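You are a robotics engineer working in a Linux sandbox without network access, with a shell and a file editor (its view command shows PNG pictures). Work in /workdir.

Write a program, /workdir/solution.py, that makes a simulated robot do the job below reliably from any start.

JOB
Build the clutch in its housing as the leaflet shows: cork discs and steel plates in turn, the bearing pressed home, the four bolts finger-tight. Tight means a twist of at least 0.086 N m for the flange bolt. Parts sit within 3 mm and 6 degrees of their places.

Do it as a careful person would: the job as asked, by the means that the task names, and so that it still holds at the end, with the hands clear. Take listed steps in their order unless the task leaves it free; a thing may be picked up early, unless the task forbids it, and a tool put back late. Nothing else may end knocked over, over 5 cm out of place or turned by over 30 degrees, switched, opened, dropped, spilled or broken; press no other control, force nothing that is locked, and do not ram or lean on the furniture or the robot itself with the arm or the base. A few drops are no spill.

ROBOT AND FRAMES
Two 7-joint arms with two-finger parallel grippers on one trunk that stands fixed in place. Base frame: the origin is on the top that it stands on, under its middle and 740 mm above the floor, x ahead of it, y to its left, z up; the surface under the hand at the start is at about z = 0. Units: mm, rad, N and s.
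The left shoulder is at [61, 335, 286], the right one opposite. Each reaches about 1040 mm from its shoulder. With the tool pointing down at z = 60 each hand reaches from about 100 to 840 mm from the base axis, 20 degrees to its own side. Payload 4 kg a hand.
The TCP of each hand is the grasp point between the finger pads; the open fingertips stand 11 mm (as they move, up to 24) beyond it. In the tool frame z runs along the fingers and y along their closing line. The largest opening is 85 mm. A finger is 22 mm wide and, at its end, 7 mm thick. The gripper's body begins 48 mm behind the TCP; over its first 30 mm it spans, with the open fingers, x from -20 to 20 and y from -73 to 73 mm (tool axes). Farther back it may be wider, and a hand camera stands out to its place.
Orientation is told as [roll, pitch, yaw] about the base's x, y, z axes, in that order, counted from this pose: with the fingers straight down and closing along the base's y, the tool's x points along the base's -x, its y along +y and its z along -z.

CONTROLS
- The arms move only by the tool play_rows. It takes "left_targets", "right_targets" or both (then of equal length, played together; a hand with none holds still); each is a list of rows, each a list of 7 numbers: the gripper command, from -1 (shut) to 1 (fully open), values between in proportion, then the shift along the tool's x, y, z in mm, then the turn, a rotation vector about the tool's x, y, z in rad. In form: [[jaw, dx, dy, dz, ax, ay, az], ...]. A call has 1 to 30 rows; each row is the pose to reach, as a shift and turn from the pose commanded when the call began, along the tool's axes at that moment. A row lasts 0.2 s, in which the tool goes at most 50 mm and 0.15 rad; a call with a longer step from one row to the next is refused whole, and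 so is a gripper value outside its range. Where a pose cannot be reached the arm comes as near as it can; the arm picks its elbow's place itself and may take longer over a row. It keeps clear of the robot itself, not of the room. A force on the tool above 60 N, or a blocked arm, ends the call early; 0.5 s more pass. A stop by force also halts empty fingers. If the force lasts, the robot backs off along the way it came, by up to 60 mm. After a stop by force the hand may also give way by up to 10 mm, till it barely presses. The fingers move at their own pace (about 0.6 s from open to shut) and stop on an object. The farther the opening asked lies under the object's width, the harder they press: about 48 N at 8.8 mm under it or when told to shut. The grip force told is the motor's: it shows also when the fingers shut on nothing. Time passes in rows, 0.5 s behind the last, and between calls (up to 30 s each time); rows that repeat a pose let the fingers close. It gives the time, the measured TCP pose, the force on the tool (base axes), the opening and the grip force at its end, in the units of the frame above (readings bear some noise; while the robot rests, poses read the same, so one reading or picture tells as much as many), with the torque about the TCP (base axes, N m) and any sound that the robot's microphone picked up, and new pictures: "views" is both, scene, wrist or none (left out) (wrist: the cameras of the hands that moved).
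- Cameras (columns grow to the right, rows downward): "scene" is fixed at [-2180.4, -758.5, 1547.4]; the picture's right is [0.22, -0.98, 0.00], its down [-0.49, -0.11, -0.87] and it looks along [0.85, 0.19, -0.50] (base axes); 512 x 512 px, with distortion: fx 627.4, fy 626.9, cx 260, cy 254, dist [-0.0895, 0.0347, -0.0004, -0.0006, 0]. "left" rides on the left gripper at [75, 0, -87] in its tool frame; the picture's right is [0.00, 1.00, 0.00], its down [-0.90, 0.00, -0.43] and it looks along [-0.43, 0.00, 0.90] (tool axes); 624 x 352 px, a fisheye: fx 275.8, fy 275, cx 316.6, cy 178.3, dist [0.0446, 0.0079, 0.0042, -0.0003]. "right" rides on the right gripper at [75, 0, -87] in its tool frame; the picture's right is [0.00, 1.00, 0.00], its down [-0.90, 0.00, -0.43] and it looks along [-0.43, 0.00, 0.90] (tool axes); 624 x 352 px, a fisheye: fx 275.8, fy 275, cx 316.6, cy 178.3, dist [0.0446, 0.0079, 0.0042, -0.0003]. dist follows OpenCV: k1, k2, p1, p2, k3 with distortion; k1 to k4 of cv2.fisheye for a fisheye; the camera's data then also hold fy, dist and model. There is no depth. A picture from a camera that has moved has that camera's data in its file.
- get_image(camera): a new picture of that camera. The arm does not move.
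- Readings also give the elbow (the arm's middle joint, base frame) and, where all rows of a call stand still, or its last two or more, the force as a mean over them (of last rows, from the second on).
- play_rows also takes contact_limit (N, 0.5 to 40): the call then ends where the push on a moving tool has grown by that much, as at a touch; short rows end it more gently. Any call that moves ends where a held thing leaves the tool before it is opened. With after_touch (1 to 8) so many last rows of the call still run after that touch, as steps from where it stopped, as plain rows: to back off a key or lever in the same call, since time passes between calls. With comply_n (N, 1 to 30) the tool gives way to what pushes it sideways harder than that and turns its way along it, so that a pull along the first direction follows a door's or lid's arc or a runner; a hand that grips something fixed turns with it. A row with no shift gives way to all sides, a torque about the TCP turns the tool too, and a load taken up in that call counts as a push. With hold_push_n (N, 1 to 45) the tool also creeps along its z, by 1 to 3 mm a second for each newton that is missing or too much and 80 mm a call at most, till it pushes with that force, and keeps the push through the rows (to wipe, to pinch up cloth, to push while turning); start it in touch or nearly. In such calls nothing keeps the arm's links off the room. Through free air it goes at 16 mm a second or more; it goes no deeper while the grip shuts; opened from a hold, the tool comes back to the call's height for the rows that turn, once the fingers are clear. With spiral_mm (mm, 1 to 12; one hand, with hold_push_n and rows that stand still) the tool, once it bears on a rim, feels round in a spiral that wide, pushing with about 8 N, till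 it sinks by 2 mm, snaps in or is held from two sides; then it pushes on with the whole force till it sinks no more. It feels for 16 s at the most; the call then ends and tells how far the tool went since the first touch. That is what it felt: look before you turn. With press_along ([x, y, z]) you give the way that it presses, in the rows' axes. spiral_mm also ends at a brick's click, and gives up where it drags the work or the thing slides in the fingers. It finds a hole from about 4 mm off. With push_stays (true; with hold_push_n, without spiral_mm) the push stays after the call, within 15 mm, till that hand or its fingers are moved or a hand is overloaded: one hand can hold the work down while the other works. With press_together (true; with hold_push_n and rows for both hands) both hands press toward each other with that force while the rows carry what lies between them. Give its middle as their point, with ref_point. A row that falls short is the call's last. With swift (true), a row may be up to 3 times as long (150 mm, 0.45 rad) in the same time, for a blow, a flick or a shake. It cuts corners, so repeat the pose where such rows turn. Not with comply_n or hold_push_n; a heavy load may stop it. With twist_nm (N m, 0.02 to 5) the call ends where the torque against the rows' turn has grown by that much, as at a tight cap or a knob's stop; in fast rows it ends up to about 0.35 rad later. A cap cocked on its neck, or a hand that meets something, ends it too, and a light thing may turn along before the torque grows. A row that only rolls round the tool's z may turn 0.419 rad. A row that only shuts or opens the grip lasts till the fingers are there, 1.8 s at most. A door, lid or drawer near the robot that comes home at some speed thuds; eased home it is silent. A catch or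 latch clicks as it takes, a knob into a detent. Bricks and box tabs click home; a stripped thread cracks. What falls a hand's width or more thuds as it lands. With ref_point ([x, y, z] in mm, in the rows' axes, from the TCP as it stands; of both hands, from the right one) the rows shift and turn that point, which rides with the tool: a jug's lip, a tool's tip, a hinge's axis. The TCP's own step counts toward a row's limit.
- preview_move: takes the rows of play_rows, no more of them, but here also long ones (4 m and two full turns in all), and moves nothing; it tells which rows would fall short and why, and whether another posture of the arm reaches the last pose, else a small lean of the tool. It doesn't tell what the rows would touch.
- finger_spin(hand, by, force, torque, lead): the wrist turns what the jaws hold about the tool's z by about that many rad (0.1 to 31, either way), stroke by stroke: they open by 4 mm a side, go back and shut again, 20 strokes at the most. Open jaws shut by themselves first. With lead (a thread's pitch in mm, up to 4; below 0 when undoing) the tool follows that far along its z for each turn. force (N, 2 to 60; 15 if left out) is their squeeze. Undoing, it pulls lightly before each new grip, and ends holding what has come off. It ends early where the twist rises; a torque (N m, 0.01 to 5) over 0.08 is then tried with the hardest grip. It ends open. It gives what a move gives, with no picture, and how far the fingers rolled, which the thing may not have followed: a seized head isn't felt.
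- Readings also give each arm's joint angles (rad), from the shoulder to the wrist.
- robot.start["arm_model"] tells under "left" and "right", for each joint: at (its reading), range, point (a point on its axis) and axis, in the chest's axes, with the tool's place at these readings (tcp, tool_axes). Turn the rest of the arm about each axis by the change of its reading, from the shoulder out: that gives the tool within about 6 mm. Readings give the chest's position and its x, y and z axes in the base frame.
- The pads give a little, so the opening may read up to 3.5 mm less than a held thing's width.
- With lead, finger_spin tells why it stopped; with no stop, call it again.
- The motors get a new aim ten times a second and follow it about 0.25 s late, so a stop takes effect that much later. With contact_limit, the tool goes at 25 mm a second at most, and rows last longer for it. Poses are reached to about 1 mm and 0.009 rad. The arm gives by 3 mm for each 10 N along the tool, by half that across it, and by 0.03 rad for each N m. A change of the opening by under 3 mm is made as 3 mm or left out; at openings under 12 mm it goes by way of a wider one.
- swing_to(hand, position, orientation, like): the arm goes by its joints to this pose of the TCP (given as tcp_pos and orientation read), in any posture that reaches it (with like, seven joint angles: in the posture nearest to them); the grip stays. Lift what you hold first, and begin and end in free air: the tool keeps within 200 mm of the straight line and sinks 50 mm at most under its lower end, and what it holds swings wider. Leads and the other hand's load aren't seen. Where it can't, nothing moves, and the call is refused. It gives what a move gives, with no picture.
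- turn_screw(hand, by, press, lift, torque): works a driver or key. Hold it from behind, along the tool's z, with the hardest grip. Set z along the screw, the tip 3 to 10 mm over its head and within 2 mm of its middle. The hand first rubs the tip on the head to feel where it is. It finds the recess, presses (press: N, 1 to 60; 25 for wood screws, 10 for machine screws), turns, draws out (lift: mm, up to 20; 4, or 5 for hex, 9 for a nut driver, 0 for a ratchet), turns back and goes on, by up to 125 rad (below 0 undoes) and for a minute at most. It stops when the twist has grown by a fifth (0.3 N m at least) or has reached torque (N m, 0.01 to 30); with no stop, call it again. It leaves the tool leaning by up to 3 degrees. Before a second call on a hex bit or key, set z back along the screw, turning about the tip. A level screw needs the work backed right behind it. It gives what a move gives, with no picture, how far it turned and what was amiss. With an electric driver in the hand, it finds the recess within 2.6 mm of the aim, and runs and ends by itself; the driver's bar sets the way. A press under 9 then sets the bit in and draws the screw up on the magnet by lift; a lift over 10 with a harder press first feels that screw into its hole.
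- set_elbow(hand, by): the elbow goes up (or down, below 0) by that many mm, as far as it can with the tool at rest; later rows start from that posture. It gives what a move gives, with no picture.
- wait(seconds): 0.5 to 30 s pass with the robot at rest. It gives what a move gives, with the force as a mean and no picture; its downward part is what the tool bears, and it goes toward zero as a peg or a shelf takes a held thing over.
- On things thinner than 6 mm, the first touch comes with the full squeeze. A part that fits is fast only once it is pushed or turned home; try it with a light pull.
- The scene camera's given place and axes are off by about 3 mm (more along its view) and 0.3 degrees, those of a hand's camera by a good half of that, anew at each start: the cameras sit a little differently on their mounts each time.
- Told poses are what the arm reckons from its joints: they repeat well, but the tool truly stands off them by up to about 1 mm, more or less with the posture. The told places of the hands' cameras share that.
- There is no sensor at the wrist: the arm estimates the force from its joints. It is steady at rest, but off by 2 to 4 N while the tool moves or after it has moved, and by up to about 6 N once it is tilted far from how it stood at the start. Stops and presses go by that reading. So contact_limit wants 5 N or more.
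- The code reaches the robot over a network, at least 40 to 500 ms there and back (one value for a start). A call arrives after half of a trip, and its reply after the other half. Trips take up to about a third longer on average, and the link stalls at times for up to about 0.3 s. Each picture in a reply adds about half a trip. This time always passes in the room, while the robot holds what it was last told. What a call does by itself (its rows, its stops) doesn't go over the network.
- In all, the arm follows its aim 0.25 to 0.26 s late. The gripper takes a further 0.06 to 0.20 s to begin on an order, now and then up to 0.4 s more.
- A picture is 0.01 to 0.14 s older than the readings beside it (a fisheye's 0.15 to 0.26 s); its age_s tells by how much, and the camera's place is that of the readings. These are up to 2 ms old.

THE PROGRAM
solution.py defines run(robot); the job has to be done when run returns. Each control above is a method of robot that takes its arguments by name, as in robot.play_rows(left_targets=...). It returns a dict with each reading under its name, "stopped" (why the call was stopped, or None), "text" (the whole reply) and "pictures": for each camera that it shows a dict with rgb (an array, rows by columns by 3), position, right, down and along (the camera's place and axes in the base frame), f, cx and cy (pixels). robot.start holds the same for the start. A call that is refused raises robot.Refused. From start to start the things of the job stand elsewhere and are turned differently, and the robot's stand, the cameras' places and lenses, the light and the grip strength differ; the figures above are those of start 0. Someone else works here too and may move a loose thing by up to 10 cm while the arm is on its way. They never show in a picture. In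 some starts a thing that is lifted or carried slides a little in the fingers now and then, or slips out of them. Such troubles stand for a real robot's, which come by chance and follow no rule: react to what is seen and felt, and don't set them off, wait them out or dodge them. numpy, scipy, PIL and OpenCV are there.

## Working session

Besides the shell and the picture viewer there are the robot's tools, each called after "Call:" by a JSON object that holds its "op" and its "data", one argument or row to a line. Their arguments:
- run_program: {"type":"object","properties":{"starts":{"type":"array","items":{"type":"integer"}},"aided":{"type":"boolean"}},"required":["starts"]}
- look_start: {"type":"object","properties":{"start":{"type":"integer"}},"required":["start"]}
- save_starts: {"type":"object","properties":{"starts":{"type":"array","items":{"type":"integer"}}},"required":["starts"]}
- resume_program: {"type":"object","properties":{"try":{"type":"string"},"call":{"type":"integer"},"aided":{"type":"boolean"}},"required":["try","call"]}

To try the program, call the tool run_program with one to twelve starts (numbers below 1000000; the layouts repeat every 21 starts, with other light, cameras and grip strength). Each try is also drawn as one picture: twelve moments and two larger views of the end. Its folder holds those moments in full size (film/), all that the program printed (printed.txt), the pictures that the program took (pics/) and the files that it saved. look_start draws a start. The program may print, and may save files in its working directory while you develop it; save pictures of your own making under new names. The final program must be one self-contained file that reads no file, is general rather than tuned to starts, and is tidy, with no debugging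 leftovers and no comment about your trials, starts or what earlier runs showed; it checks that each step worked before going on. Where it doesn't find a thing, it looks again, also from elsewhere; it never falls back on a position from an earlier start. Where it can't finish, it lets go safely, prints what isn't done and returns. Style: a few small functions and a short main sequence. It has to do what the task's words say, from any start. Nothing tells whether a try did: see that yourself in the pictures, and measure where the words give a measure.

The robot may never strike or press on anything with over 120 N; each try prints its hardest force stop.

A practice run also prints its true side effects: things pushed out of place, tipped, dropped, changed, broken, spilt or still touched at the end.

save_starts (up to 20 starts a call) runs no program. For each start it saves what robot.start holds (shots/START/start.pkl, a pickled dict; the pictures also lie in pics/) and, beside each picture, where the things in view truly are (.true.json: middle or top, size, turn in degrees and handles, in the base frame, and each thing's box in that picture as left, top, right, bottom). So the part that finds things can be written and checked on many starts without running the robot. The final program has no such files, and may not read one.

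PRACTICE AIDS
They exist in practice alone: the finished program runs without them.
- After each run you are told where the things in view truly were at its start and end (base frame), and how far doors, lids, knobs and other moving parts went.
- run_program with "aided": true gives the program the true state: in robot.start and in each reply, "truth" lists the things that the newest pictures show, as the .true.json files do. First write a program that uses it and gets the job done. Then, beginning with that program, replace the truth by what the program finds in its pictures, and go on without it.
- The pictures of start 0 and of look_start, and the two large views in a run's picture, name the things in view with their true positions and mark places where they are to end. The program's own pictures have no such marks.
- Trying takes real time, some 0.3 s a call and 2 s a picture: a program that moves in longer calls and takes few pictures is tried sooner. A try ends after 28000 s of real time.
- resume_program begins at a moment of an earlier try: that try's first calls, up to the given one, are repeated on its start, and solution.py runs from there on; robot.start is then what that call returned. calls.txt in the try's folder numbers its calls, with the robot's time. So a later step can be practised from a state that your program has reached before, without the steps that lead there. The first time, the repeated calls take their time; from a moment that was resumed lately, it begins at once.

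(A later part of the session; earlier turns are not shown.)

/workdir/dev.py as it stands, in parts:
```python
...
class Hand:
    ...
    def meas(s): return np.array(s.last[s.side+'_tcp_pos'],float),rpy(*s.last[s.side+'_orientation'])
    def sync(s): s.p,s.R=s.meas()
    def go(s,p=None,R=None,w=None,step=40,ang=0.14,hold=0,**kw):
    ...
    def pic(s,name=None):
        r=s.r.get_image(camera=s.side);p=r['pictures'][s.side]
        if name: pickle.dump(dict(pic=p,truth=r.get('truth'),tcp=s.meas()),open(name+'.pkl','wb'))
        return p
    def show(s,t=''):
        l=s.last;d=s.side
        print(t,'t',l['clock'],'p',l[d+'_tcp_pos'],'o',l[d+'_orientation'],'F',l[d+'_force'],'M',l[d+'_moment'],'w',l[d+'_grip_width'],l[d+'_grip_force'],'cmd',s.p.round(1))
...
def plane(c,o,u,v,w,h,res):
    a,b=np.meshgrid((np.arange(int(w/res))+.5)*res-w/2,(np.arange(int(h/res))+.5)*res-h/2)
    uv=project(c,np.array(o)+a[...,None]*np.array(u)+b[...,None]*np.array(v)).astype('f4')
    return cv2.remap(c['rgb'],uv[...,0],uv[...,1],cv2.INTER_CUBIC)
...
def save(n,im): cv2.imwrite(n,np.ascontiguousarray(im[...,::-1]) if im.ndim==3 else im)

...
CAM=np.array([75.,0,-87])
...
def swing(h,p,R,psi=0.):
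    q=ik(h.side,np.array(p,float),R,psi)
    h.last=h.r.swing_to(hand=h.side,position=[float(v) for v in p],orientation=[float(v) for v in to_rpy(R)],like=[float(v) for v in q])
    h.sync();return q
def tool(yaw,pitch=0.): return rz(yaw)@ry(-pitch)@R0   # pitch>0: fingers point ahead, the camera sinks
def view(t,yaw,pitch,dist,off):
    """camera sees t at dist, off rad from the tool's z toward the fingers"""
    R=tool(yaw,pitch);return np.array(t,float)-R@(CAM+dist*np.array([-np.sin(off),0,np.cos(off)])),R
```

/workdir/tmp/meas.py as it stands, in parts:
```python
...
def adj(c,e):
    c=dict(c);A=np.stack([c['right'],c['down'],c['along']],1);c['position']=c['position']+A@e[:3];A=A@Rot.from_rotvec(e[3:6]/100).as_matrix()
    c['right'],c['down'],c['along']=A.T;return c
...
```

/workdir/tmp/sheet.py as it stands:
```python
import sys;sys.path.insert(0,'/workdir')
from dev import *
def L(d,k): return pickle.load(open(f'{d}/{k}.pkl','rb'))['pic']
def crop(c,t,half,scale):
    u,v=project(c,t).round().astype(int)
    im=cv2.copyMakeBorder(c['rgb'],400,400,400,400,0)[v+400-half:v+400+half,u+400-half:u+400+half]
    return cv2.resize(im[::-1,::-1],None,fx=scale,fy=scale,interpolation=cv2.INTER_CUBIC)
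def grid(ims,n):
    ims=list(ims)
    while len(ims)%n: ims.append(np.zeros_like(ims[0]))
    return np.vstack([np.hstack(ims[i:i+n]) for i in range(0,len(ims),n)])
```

View /workdir/tmp/a.png

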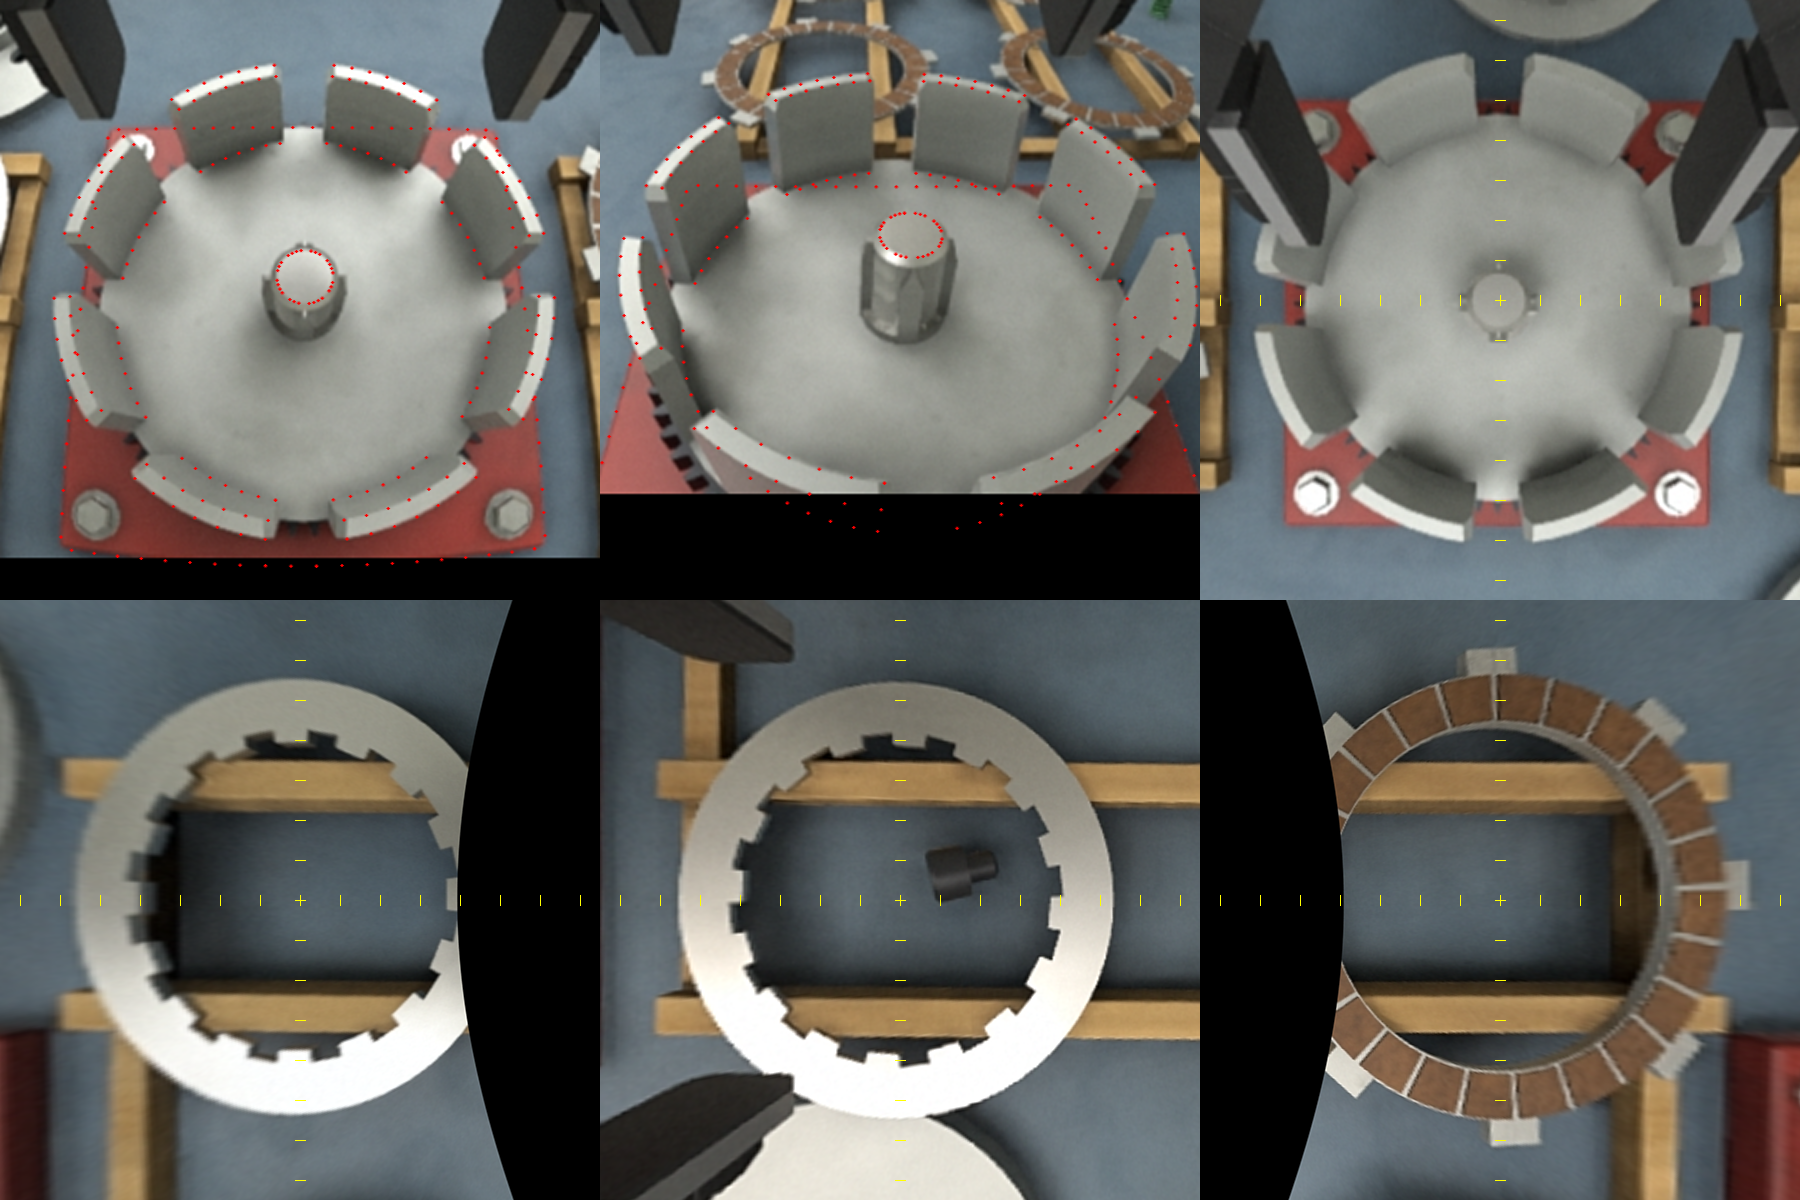

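View /workdir/tmp/b.png

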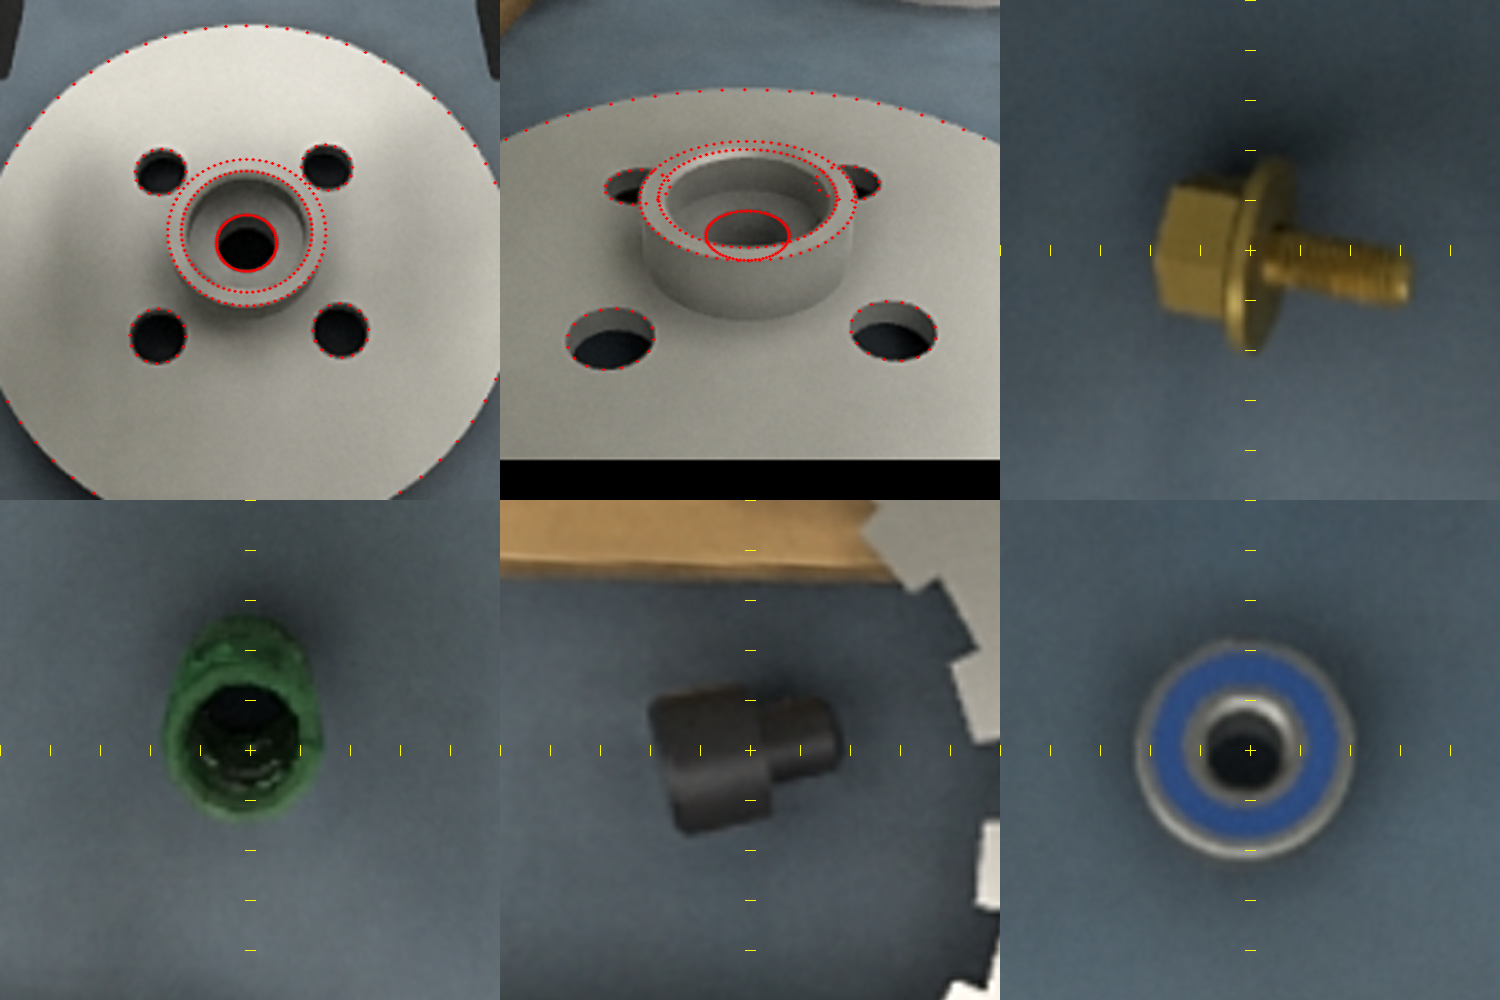

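```bash
cd /workdir; cat > solution.py <<'E'
import sys;sys.path.insert(0,'/workdir')
from dev import *
np.set_printoptions(precision=3,suppress=True,linewidth=200)
def run(robot):
    h=Hand(robot,'right');l=Hand(robot,'left');P=np.pi
    swing(h,[400,-80,250],tool(P))
    p,R=view([400,-80,290],-P/2,1.1,210,0.3);swing(l,p,R)
    for yaw,n in ((P,'y'),(P/2+P,'x')):
        h.sync();h.go([400,-80,250],tool(yaw))
        for w in (85,40,0):
            h.go(w=w,hold=3);h.show();c=l.pic();pickle.dump(dict(pic=c,tcp=h.meas()),open(f'g{n}{w}.pkl','wb'))
    swing(l,[400,300,250],tool(P))
    h.sync();h.go([500,-480,150],tool(P),w=85)
    for w in (85,70,55,40,25,13,0):
        h.go([500,-480,100],w=w,hold=3);h.pic(f'own{w}')
    for w in (85,60,30,0):
        h.sync();h.go([500,-480,32],w=w,hold=3);h.show('above')
        h.go([500,-480,5],step=1,contact_limit=6);h.show(f'touch{w}');h.last=robot.wait(seconds=0.5);h.show('rest')
        if w==85: print(h.last['text'])
    h.sync();h.go([500,-480,200])
    swing(l,[396,165,150],tool(P));l.go([396,165,60],w=55,hold=2)
    l.go([396,165,27],hold=2);l.show();l.pic('in0')
    l.go(w=85,hold=4);l.show();l.pic('in1')
    l.go([396,165,80],hold=2);l.show();l.pic('in2');print(robot.get_image(camera='left')['truth'])
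    l.go([396,165,28],hold=2);l.go(w=55,hold=3);l.go([396,165,150]);l.pic('in3')
E
```

```text
(no output)
```

Call:
{"op": "run_program", "data": {
  "starts": [1],
  "aided": true
}}

```text
start 1: the program ran to its end; ended at 92 s after 58 calls; force stops 0; side effects: none; picture: runs/004_start1/film.png
truly, at the start (base frame, mm): thrust washer middle [418.0, 425.0, 18.0], turned -90.0 degrees; clutch centre middle [435.0, -23.0, 27.0], turned -90.0 degrees; cork disc middle [246.0, 165.0, 14.0], turned -78.0 degrees; plain steel plate middle [244.0, -168.0, 13.0], turned -83.0 degrees; cork disc middle [246.0, 315.0, 14.0], turned -60.0 degrees; plain steel plate middle [243.0, -318.0, 13.0], turned -69.0 degrees; cork disc middle [396.0, 165.0, 14.0], turned -42.0 degrees; plain steel plate middle [394.0, -169.0, 13.0], turned -55.0 degrees; cork disc middle [396.0, 315.0, 14.0], turned -24.0 degrees; spring plate middle [137.0, -152.0, 9.0], turned 92.0 degrees; lifter pin middle [252.0, -182.0, 7.0], turned 44.0 degrees; green spring middle [212.0, 513.0, 12.0], turned 142.0 degrees; green spring middle [501.0, 287.0, 12.0], turned 88.0 degrees; green spring middle [585.0, 388.0, 12.0], turned -111.0 degrees; green spring middle [351.0, 496.0, 12.0], turned -172.0 degrees; release bearing middle [540.0, -216.0, 5.0], turned 41.0 degrees
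truly, at the end (base frame, mm): thrust washer middle [418.0, 425.0, 18.0], turned -90.0 degrees; clutch centre middle [435.0, -23.0, 27.0], turned -90.0 degrees; cork disc middle [246.0, 165.0, 14.0], turned -78.0 degrees; plain steel plate middle [244.0, -168.0, 13.0], turned -83.0 degrees; cork disc middle [246.0, 315.0, 14.0], turned -60.0 degrees; plain steel plate middle [243.0, -318.0, 13.0], turned -69.0 degrees; cork disc middle [396.0, 164.0, 14.0], turned -43.0 degrees; plain steel plate middle [394.0, -169.0, 13.0], turned -55.0 degrees; cork disc middle [396.0, 315.0, 14.0], turned -24.0 degrees; spring plate middle [137.0, -152.0, 9.0], turned 92.0 degrees; lifter pin middle [252.0, -182.0, 7.0], turned 44.0 degrees; green spring middle [212.0, 513.0, 12.0], turned 142.0 degrees; green spring middle [501.0, 287.0, 12.0], turned 88.0 degrees; green spring middle [585.0, 388.0, 12.0], turned -111.0 degrees; green spring middle [351.0, 496.0, 12.0], turned -172.0 degrees; release bearing middle [540.0, -216.0, 5.0], turned 41.0 degrees
27.]
 t 85.5 p [396.6, 164.6, 27.6] o [-0.002, -0.002, -3.138] F [-0.1, -1.2, 1.1] M [-0.17, 0.13, 0.09] w 86.5 0.0 cmd [396. 165.  27.]
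 t 87.1 p [396.0, 165.3, 80.6] o [-0.002, -0.002, -3.138] F [0.1, -1.9, 0.4] M [0.17, 0.1, 0.05] w 86.5 0.0 cmd [396. 165.  80.]
[{'name': 'thrust washer', 'centre': [418.0, 425.0, 18.0], 'size': [40.0, 40.0, 4.0], 'yaw': -90.0, 'tilt': 0, 'foot_top_z': [16.0, 20.0]}, {'name': 'clutch centre', 'centre': [435.0, -23.0, 27.0], 'size': [108.0, 108.0, 54.0], 'yaw': -90.0, 'tilt': 0, 'foot_top_z': [0.0, 54.0]}, {'name': 'cork disc', 'centre': [246.0, 165.0, 14.0], 'size': [122.0, 122.0, 3.0], 'yaw': -78.0, 'tilt': 0, 'foot_top_z': [12.0, 15.0]}, {'name': 'plain steel plate', 'centre': [244.0, -168.0, 13.0], 'size': [108.0, 108.0, 2.0], 'yaw': -83.0, 'tilt': 0, 'foot_top_z': [12.0, 14.0]}, {'name': 'cork disc', 'centre': [246.0, 315.0, 14.0], 'size': [122.0, 122.0, 3.0], 'yaw': -60.0, 'tilt': 0, 'foot_top_z': [12.0, 15.0]}, {'name': 'plain steel plate', 'centre': [243.0, -318.0, 13.0], 'size': [108.0, 108.0, 2.0], 'yaw': -69.0, 'tilt': 0, 'foot_top_z': [12.0, 14.0]}, {'name': 'cork disc', 'centre': [396.0, 165.0, 72.0], 'size': [122.0, 122.0, 3.0], 'yaw': -42.0, 'tilt': 0, 'foot_top_z': [71.0, 74.0]}, {'name': 'plain steel plate', 'centre': [394.0, -169.0, 13.0], 'size': [108.0, 108.0, 2.0], 'yaw': -55.0, 'tilt': 0, 'foot_top_z': [12.0, 14.0]}, {'name': 'cork disc', 'centre': [396.0, 315.0, 14.0], 'size': [122.0, 122.0, 3.0], 'yaw': -24.0, 'tilt': 0, 'foot_top_z': [12.0, 15.0]}, {'name': 'spring plate', 'centre': [137.0, -152.0, 9.0], 'size': [110.0, 110.0, 18.0], 'yaw': 92.0, 'tilt': 0, 'foot_top_z': [0.0, 18.0]}, {'name': 'lifter pin', 'centre': [252.0, -182.0, 7.0], 'size': [14.0, 14.0, 17.0], 'yaw': 44.0, 'tilt': 67, 'foot_top_z': [-6.0, 19.0]}, {'name': 'green spring', 'centre': [212.0, 513.0, 12.0], 'size': [17.0, 17.0, 24.0], 'yaw': 142.0, 'tilt': 0, 'foot_top_z': [0.0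, 24.0]}, {'name': 'green spring', 'centre': [501.0, 287.0, 12.0], 'size': [17.0, 17.0, 24.0], 'yaw': 88.0, 'tilt': 0, 'foot_top_z': [0.0, 24.0]}, {'name': 'green spring', 'centre': [585.0, 388.0, 12.0], 'size': [17.0, 17.0, 24.0], 'yaw': -111.0, 'tilt': 0, 'foot_top_z': [0.0, 24.0]}, {'name': 'green spring', 'centre': [351.0, 496.0, 12.0], 'size': [17.0, 17.0, 24.0], 'yaw': -172.0, 'tilt': 0, 'foot_top_z': [0.0, 24.0]}, {'name': 'release bearing', 'centre': [540.0, -216.0, 5.0], 'size': [22.0, 22.0, 9.0], 'yaw': 41.0, 'tilt': 0, 'foot_top_z': [0.0, 9.0]}]
```

```bash
cd /workdir; grep -vE "^\[|^left|^right|^chest" runs/004_start1/printed.txt | cut -c1-200 | tail -24;  cat > tmp/a.py <<'E'
from meas import *
d='runs/004_start1'
ims=[]
for n in ('gx85','gx40','gx0','gy85'):
    D=pickle.load(open(f'{d}/{n}.pkl','rb'));c=D['pic'];p,R=D['tcp']
    e=np.array([ 0.2,-1.01,-1.28,-0.63,-0.6,0.1 ]);c=adj(c,e)
    u=R[:,1] if n[1]=='x' else R[:,0]
    o=p-R[:,2]*50
    if n[1]=='x': o=o+R[:,0]*11*np.sign(R[:,0]@(c['position']-p))
    im=plane(c,o,u,R[:,2],200,200,.4)
    for j in range(0,500,25): cv2.line(im,(j,372),(j,378),(255,255,0));cv2.line(im,(247,j),(253,j),(255,255,0))
    ims.append(im)
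a=grid(ims,4)
b=grid([cv2.resize(L(d,k)['rgb'][::-1,::-1],(666,376)) for k in ('own40','own0','in2')],3)
save('tmp/a.png',np.vstack([a[:,:1998],b]))
E
python3 tmp/a.py
```

```text
 t 26.4 p [400.5, -80.5, 250.3] o [-0.003, 0.003, -1.567] F [1.1, 0.4, -2.0] M [-0.06, 0.3, -0.18] w 85.2 0.0 cmd [400. -80. 250.]
 t 28.3 p [400.5, -80.5, 250.3] o [-0.003, 0.003, -1.567] F [0.9, 0.4, -2.0] M [-0.04, 0.29, -0.19] w 39.5 0.0 cmd [400. -80. 250.]
 t 30.4 p [400.5, -80.5, 250.2] o [-0.003, 0.003, -1.567] F [1.0, 0.4, -2.0] M [-0.04, 0.29, -0.18] w 0.0 26.9 cmd [400. -80. 250.]
above t 53.3 p [499.7, -479.7, 32.5] o [-0.004, 0.005, -3.14] F [-0.7, -0.6, -0.2] M [-0.12, 0.02, -0.22] w 85.2 0.0 cmd [ 500. -480.   32.]
stopped stopped in row 26 (right hand): the force on the tool changed by as much as was asked; the commanded pose now lies on the row's line, as far along as the tool got
touch85 t 59.0 p [499.7, -480.0, 10.9] o [0.0, 0.005, 3.142] F [-0.8, -0.1, 0.9] M [-0.02, 0.2, -0.05] w 85.2 0.4 cmd [ 499.7 -480.    10.9]
rest t 60.0 p [499.7, -480.1, 10.9] o [0.0, 0.005, 3.142] F [-0.9, -0.3, 0.5] M [0.01, 0.16, -0.04] w 85.2 0.4 cmd [ 499.7 -480.    10.9]
clock: 60.0
head pan, tilt: [-0.003, 1.059]
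above t 61.4 p [500.6, -480.1, 31.7] o [0.0, 0.005, 3.142] F [0.3, 0.5, -1.3] M [0.08, 0.21, -0.08] w 60.5 0.0 cmd [ 500. -480.   32.]
stopped stopped in row 16 (right hand): the force on the tool changed by as much as was asked; the commanded pose now lies on the row's line, as far along as the tool got
touch60 t 65.3 p [500.9, -480.2, 18.9] o [0.0, 0.005, 3.142] F [1.3, 0.3, 1.0] M [0.08, 0.29, -0.09] w 60.5 0.1 cmd [ 500.9 -480.2   18.9]
rest t 66.3 p [500.9, -480.2, 18.9] o [0.0, 0.005, 3.142] F [1.3, 0.2, 0.8] M [0.07, 0.28, -0.08] w 60.5 0.1 cmd [ 500.9 -480.2   18.9]
above t 67.7 p [500.0, -480.0, 32.2] o [0.0, 0.005, 3.142] F [1.6, -0.2, -0.9] M [0.03, 0.3, -0.04] w 30.5 0.1 cmd [ 500. -480.   32.]
stopped stopped in row 13 (right hand): the force on the tool changed by as much as was asked; the commanded pose now lies on the row's line, as far along as the tool got
touch30 t 70.9 p [499.4, -479.8, 23.7] o [0.0, 0.004, 3.142] F [0.0, -0.5, -0.7] M [-0.06, 0.16, -0.14] w 30.5 0.0 cmd [ 499.4 -479.8   23.7]
rest t 71.9 p [499.7, -479.9, 23.7] o [0.0, 0.005, 3.142] F [0.3, -0.5, -0.6] M [-0.05, 0.18, -0.12] w 30.5 0.0 cmd [ 499.4 -479.8   23.7]
above t 73.3 p [499.8, -479.7, 31.6] o [0.0, 0.005, 3.142] F [-0.3, -1.4, -2.3] M [0.18, 0.03, -0.26] w 0.0 25.0 cmd [ 500. -480.   32.]
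stopped stopped in row 12 (right hand): the force on the tool changed by as much as was asked; the commanded pose now lies on the row's line, as far along as the tool got
touch0 t 76.2 p [499.5, -479.8, 23.9] o [0.0, 0.004, 3.142] F [1.1, 0.4, -0.6] M [-0.08, 0.27, -0.21] w 0.0 24.6 cmd [ 499.5 -479.8   23.9]
rest t 77.3 p [499.6, -479.8, 23.9] o [0.0, 0.005, 3.142] F [1.0, 0.3, -1.0] M [-0.08, 0.24, -0.22] w 0.0 24.4 cmd [ 499.5 -479.8   23.9]
 t 83.4 p [396.6, 164.5, 27.9] o [-0.002, -0.002, -3.14] F [-0.2, -1.1, 1.3] M [-0.18, 0.12, 0.08] w 55.2 0.1 cmd [396. 165.  27.]
 t 85.5 p [396.6, 164.6, 27.6] o [-0.002, -0.002, -3.138] F [-0.1, -1.2, 1.1] M [-0.17, 0.13, 0.09] w 86.5 0.0 cmd [396. 165.  27.]
 t 87.1 p [396.0, 165.3, 80.6] o [-0.002, -0.002, -3.138] F [0.1, -1.9, 0.4] M [0.17, 0.1, 0.05] w 86.5 0.0 cmd [396. 165.  80.]
```

View /workdir/tmp/a.png

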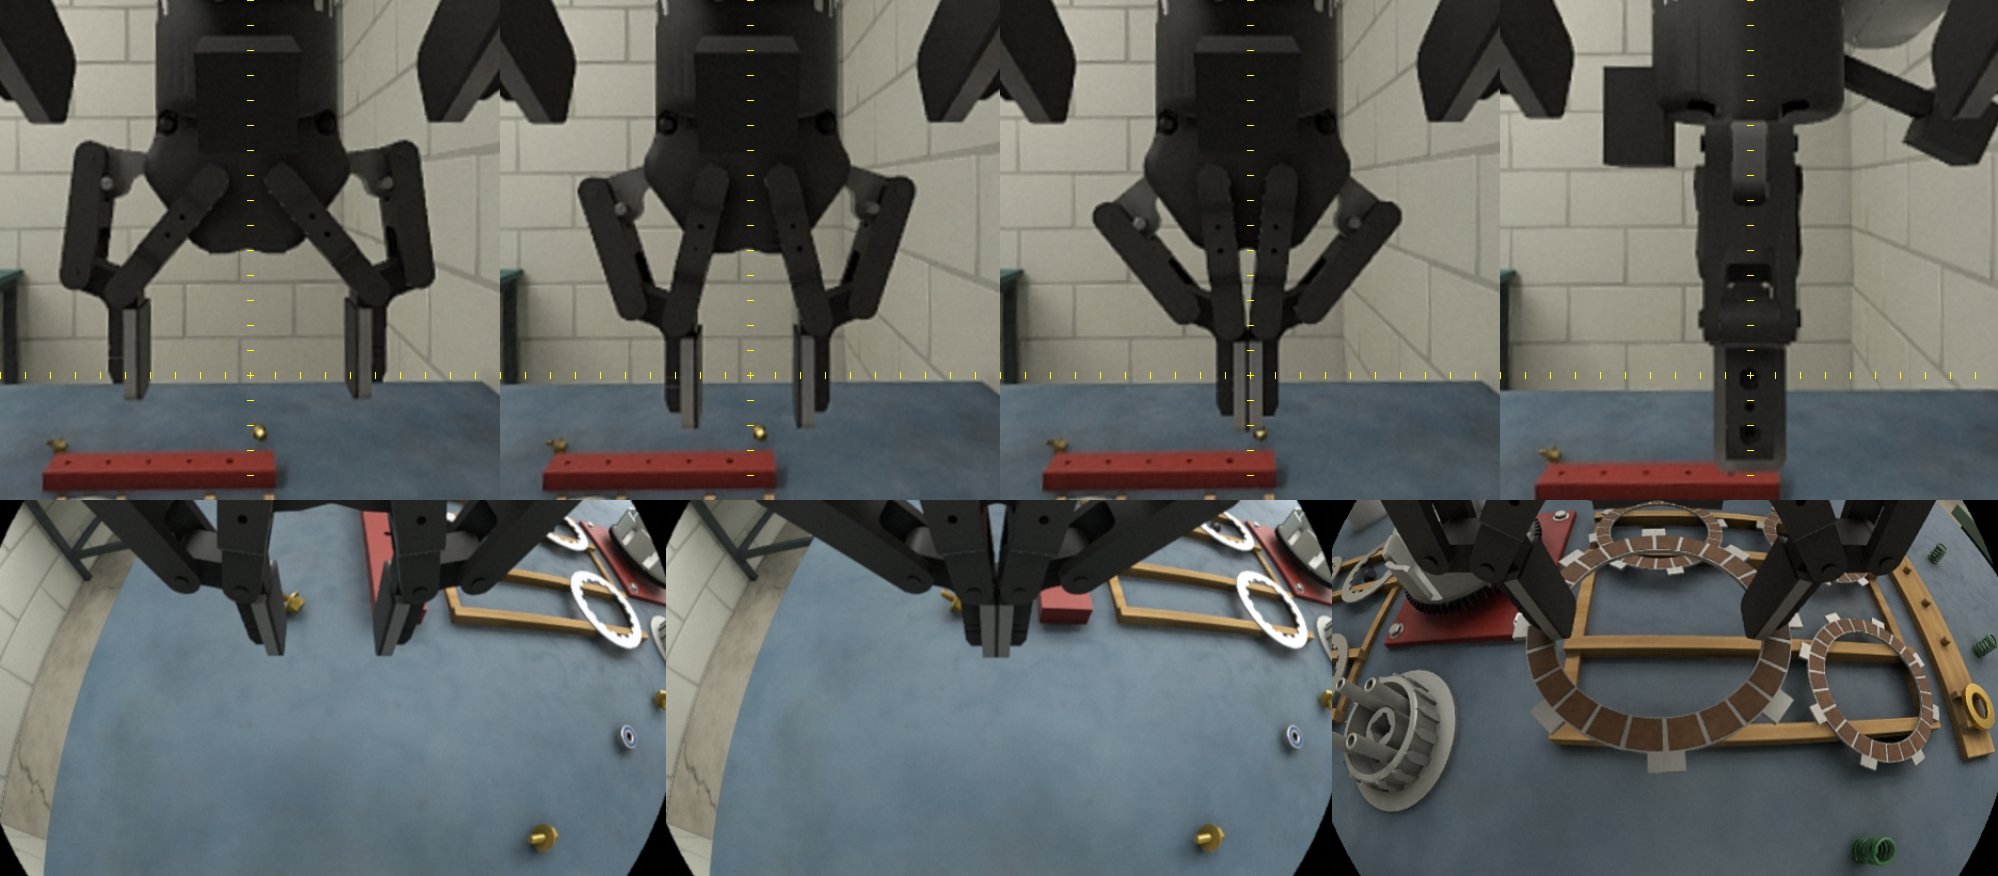

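```bash
cd /workdir; cat > solution.py <<'E'
import sys;sys.path.insert(0,'/workdir')
from dev import *
np.set_printoptions(precision=3,suppress=True,linewidth=200)
def run(robot):
    h=Hand(robot,'right');l=Hand(robot,'left');P=np.pi
    def pose(y,yaw):
        R=tool(yaw,-0.2);return np.array([300,y,370])-R@CAM,R
    pics=[]
    swing(h,[250,-650,350],tool(-P/2))
    swing(l,*pose(50,P/2))
    for y in (50,250,450,650):
        l.sync();l.go(*pose(y,P/2),hold=1,step=48);pics.append(l.pic())
    swing(h,*pose(-150,-P/2))
    for y in (-150,-350,-550,-750):
        h.sync();h.go(*pose(y,-P/2),hold=1,step=48);pics.append(h.pic())
    pickle.dump(pics,open('survey.pkl','wb'))
E
```

```text
(no output)
```

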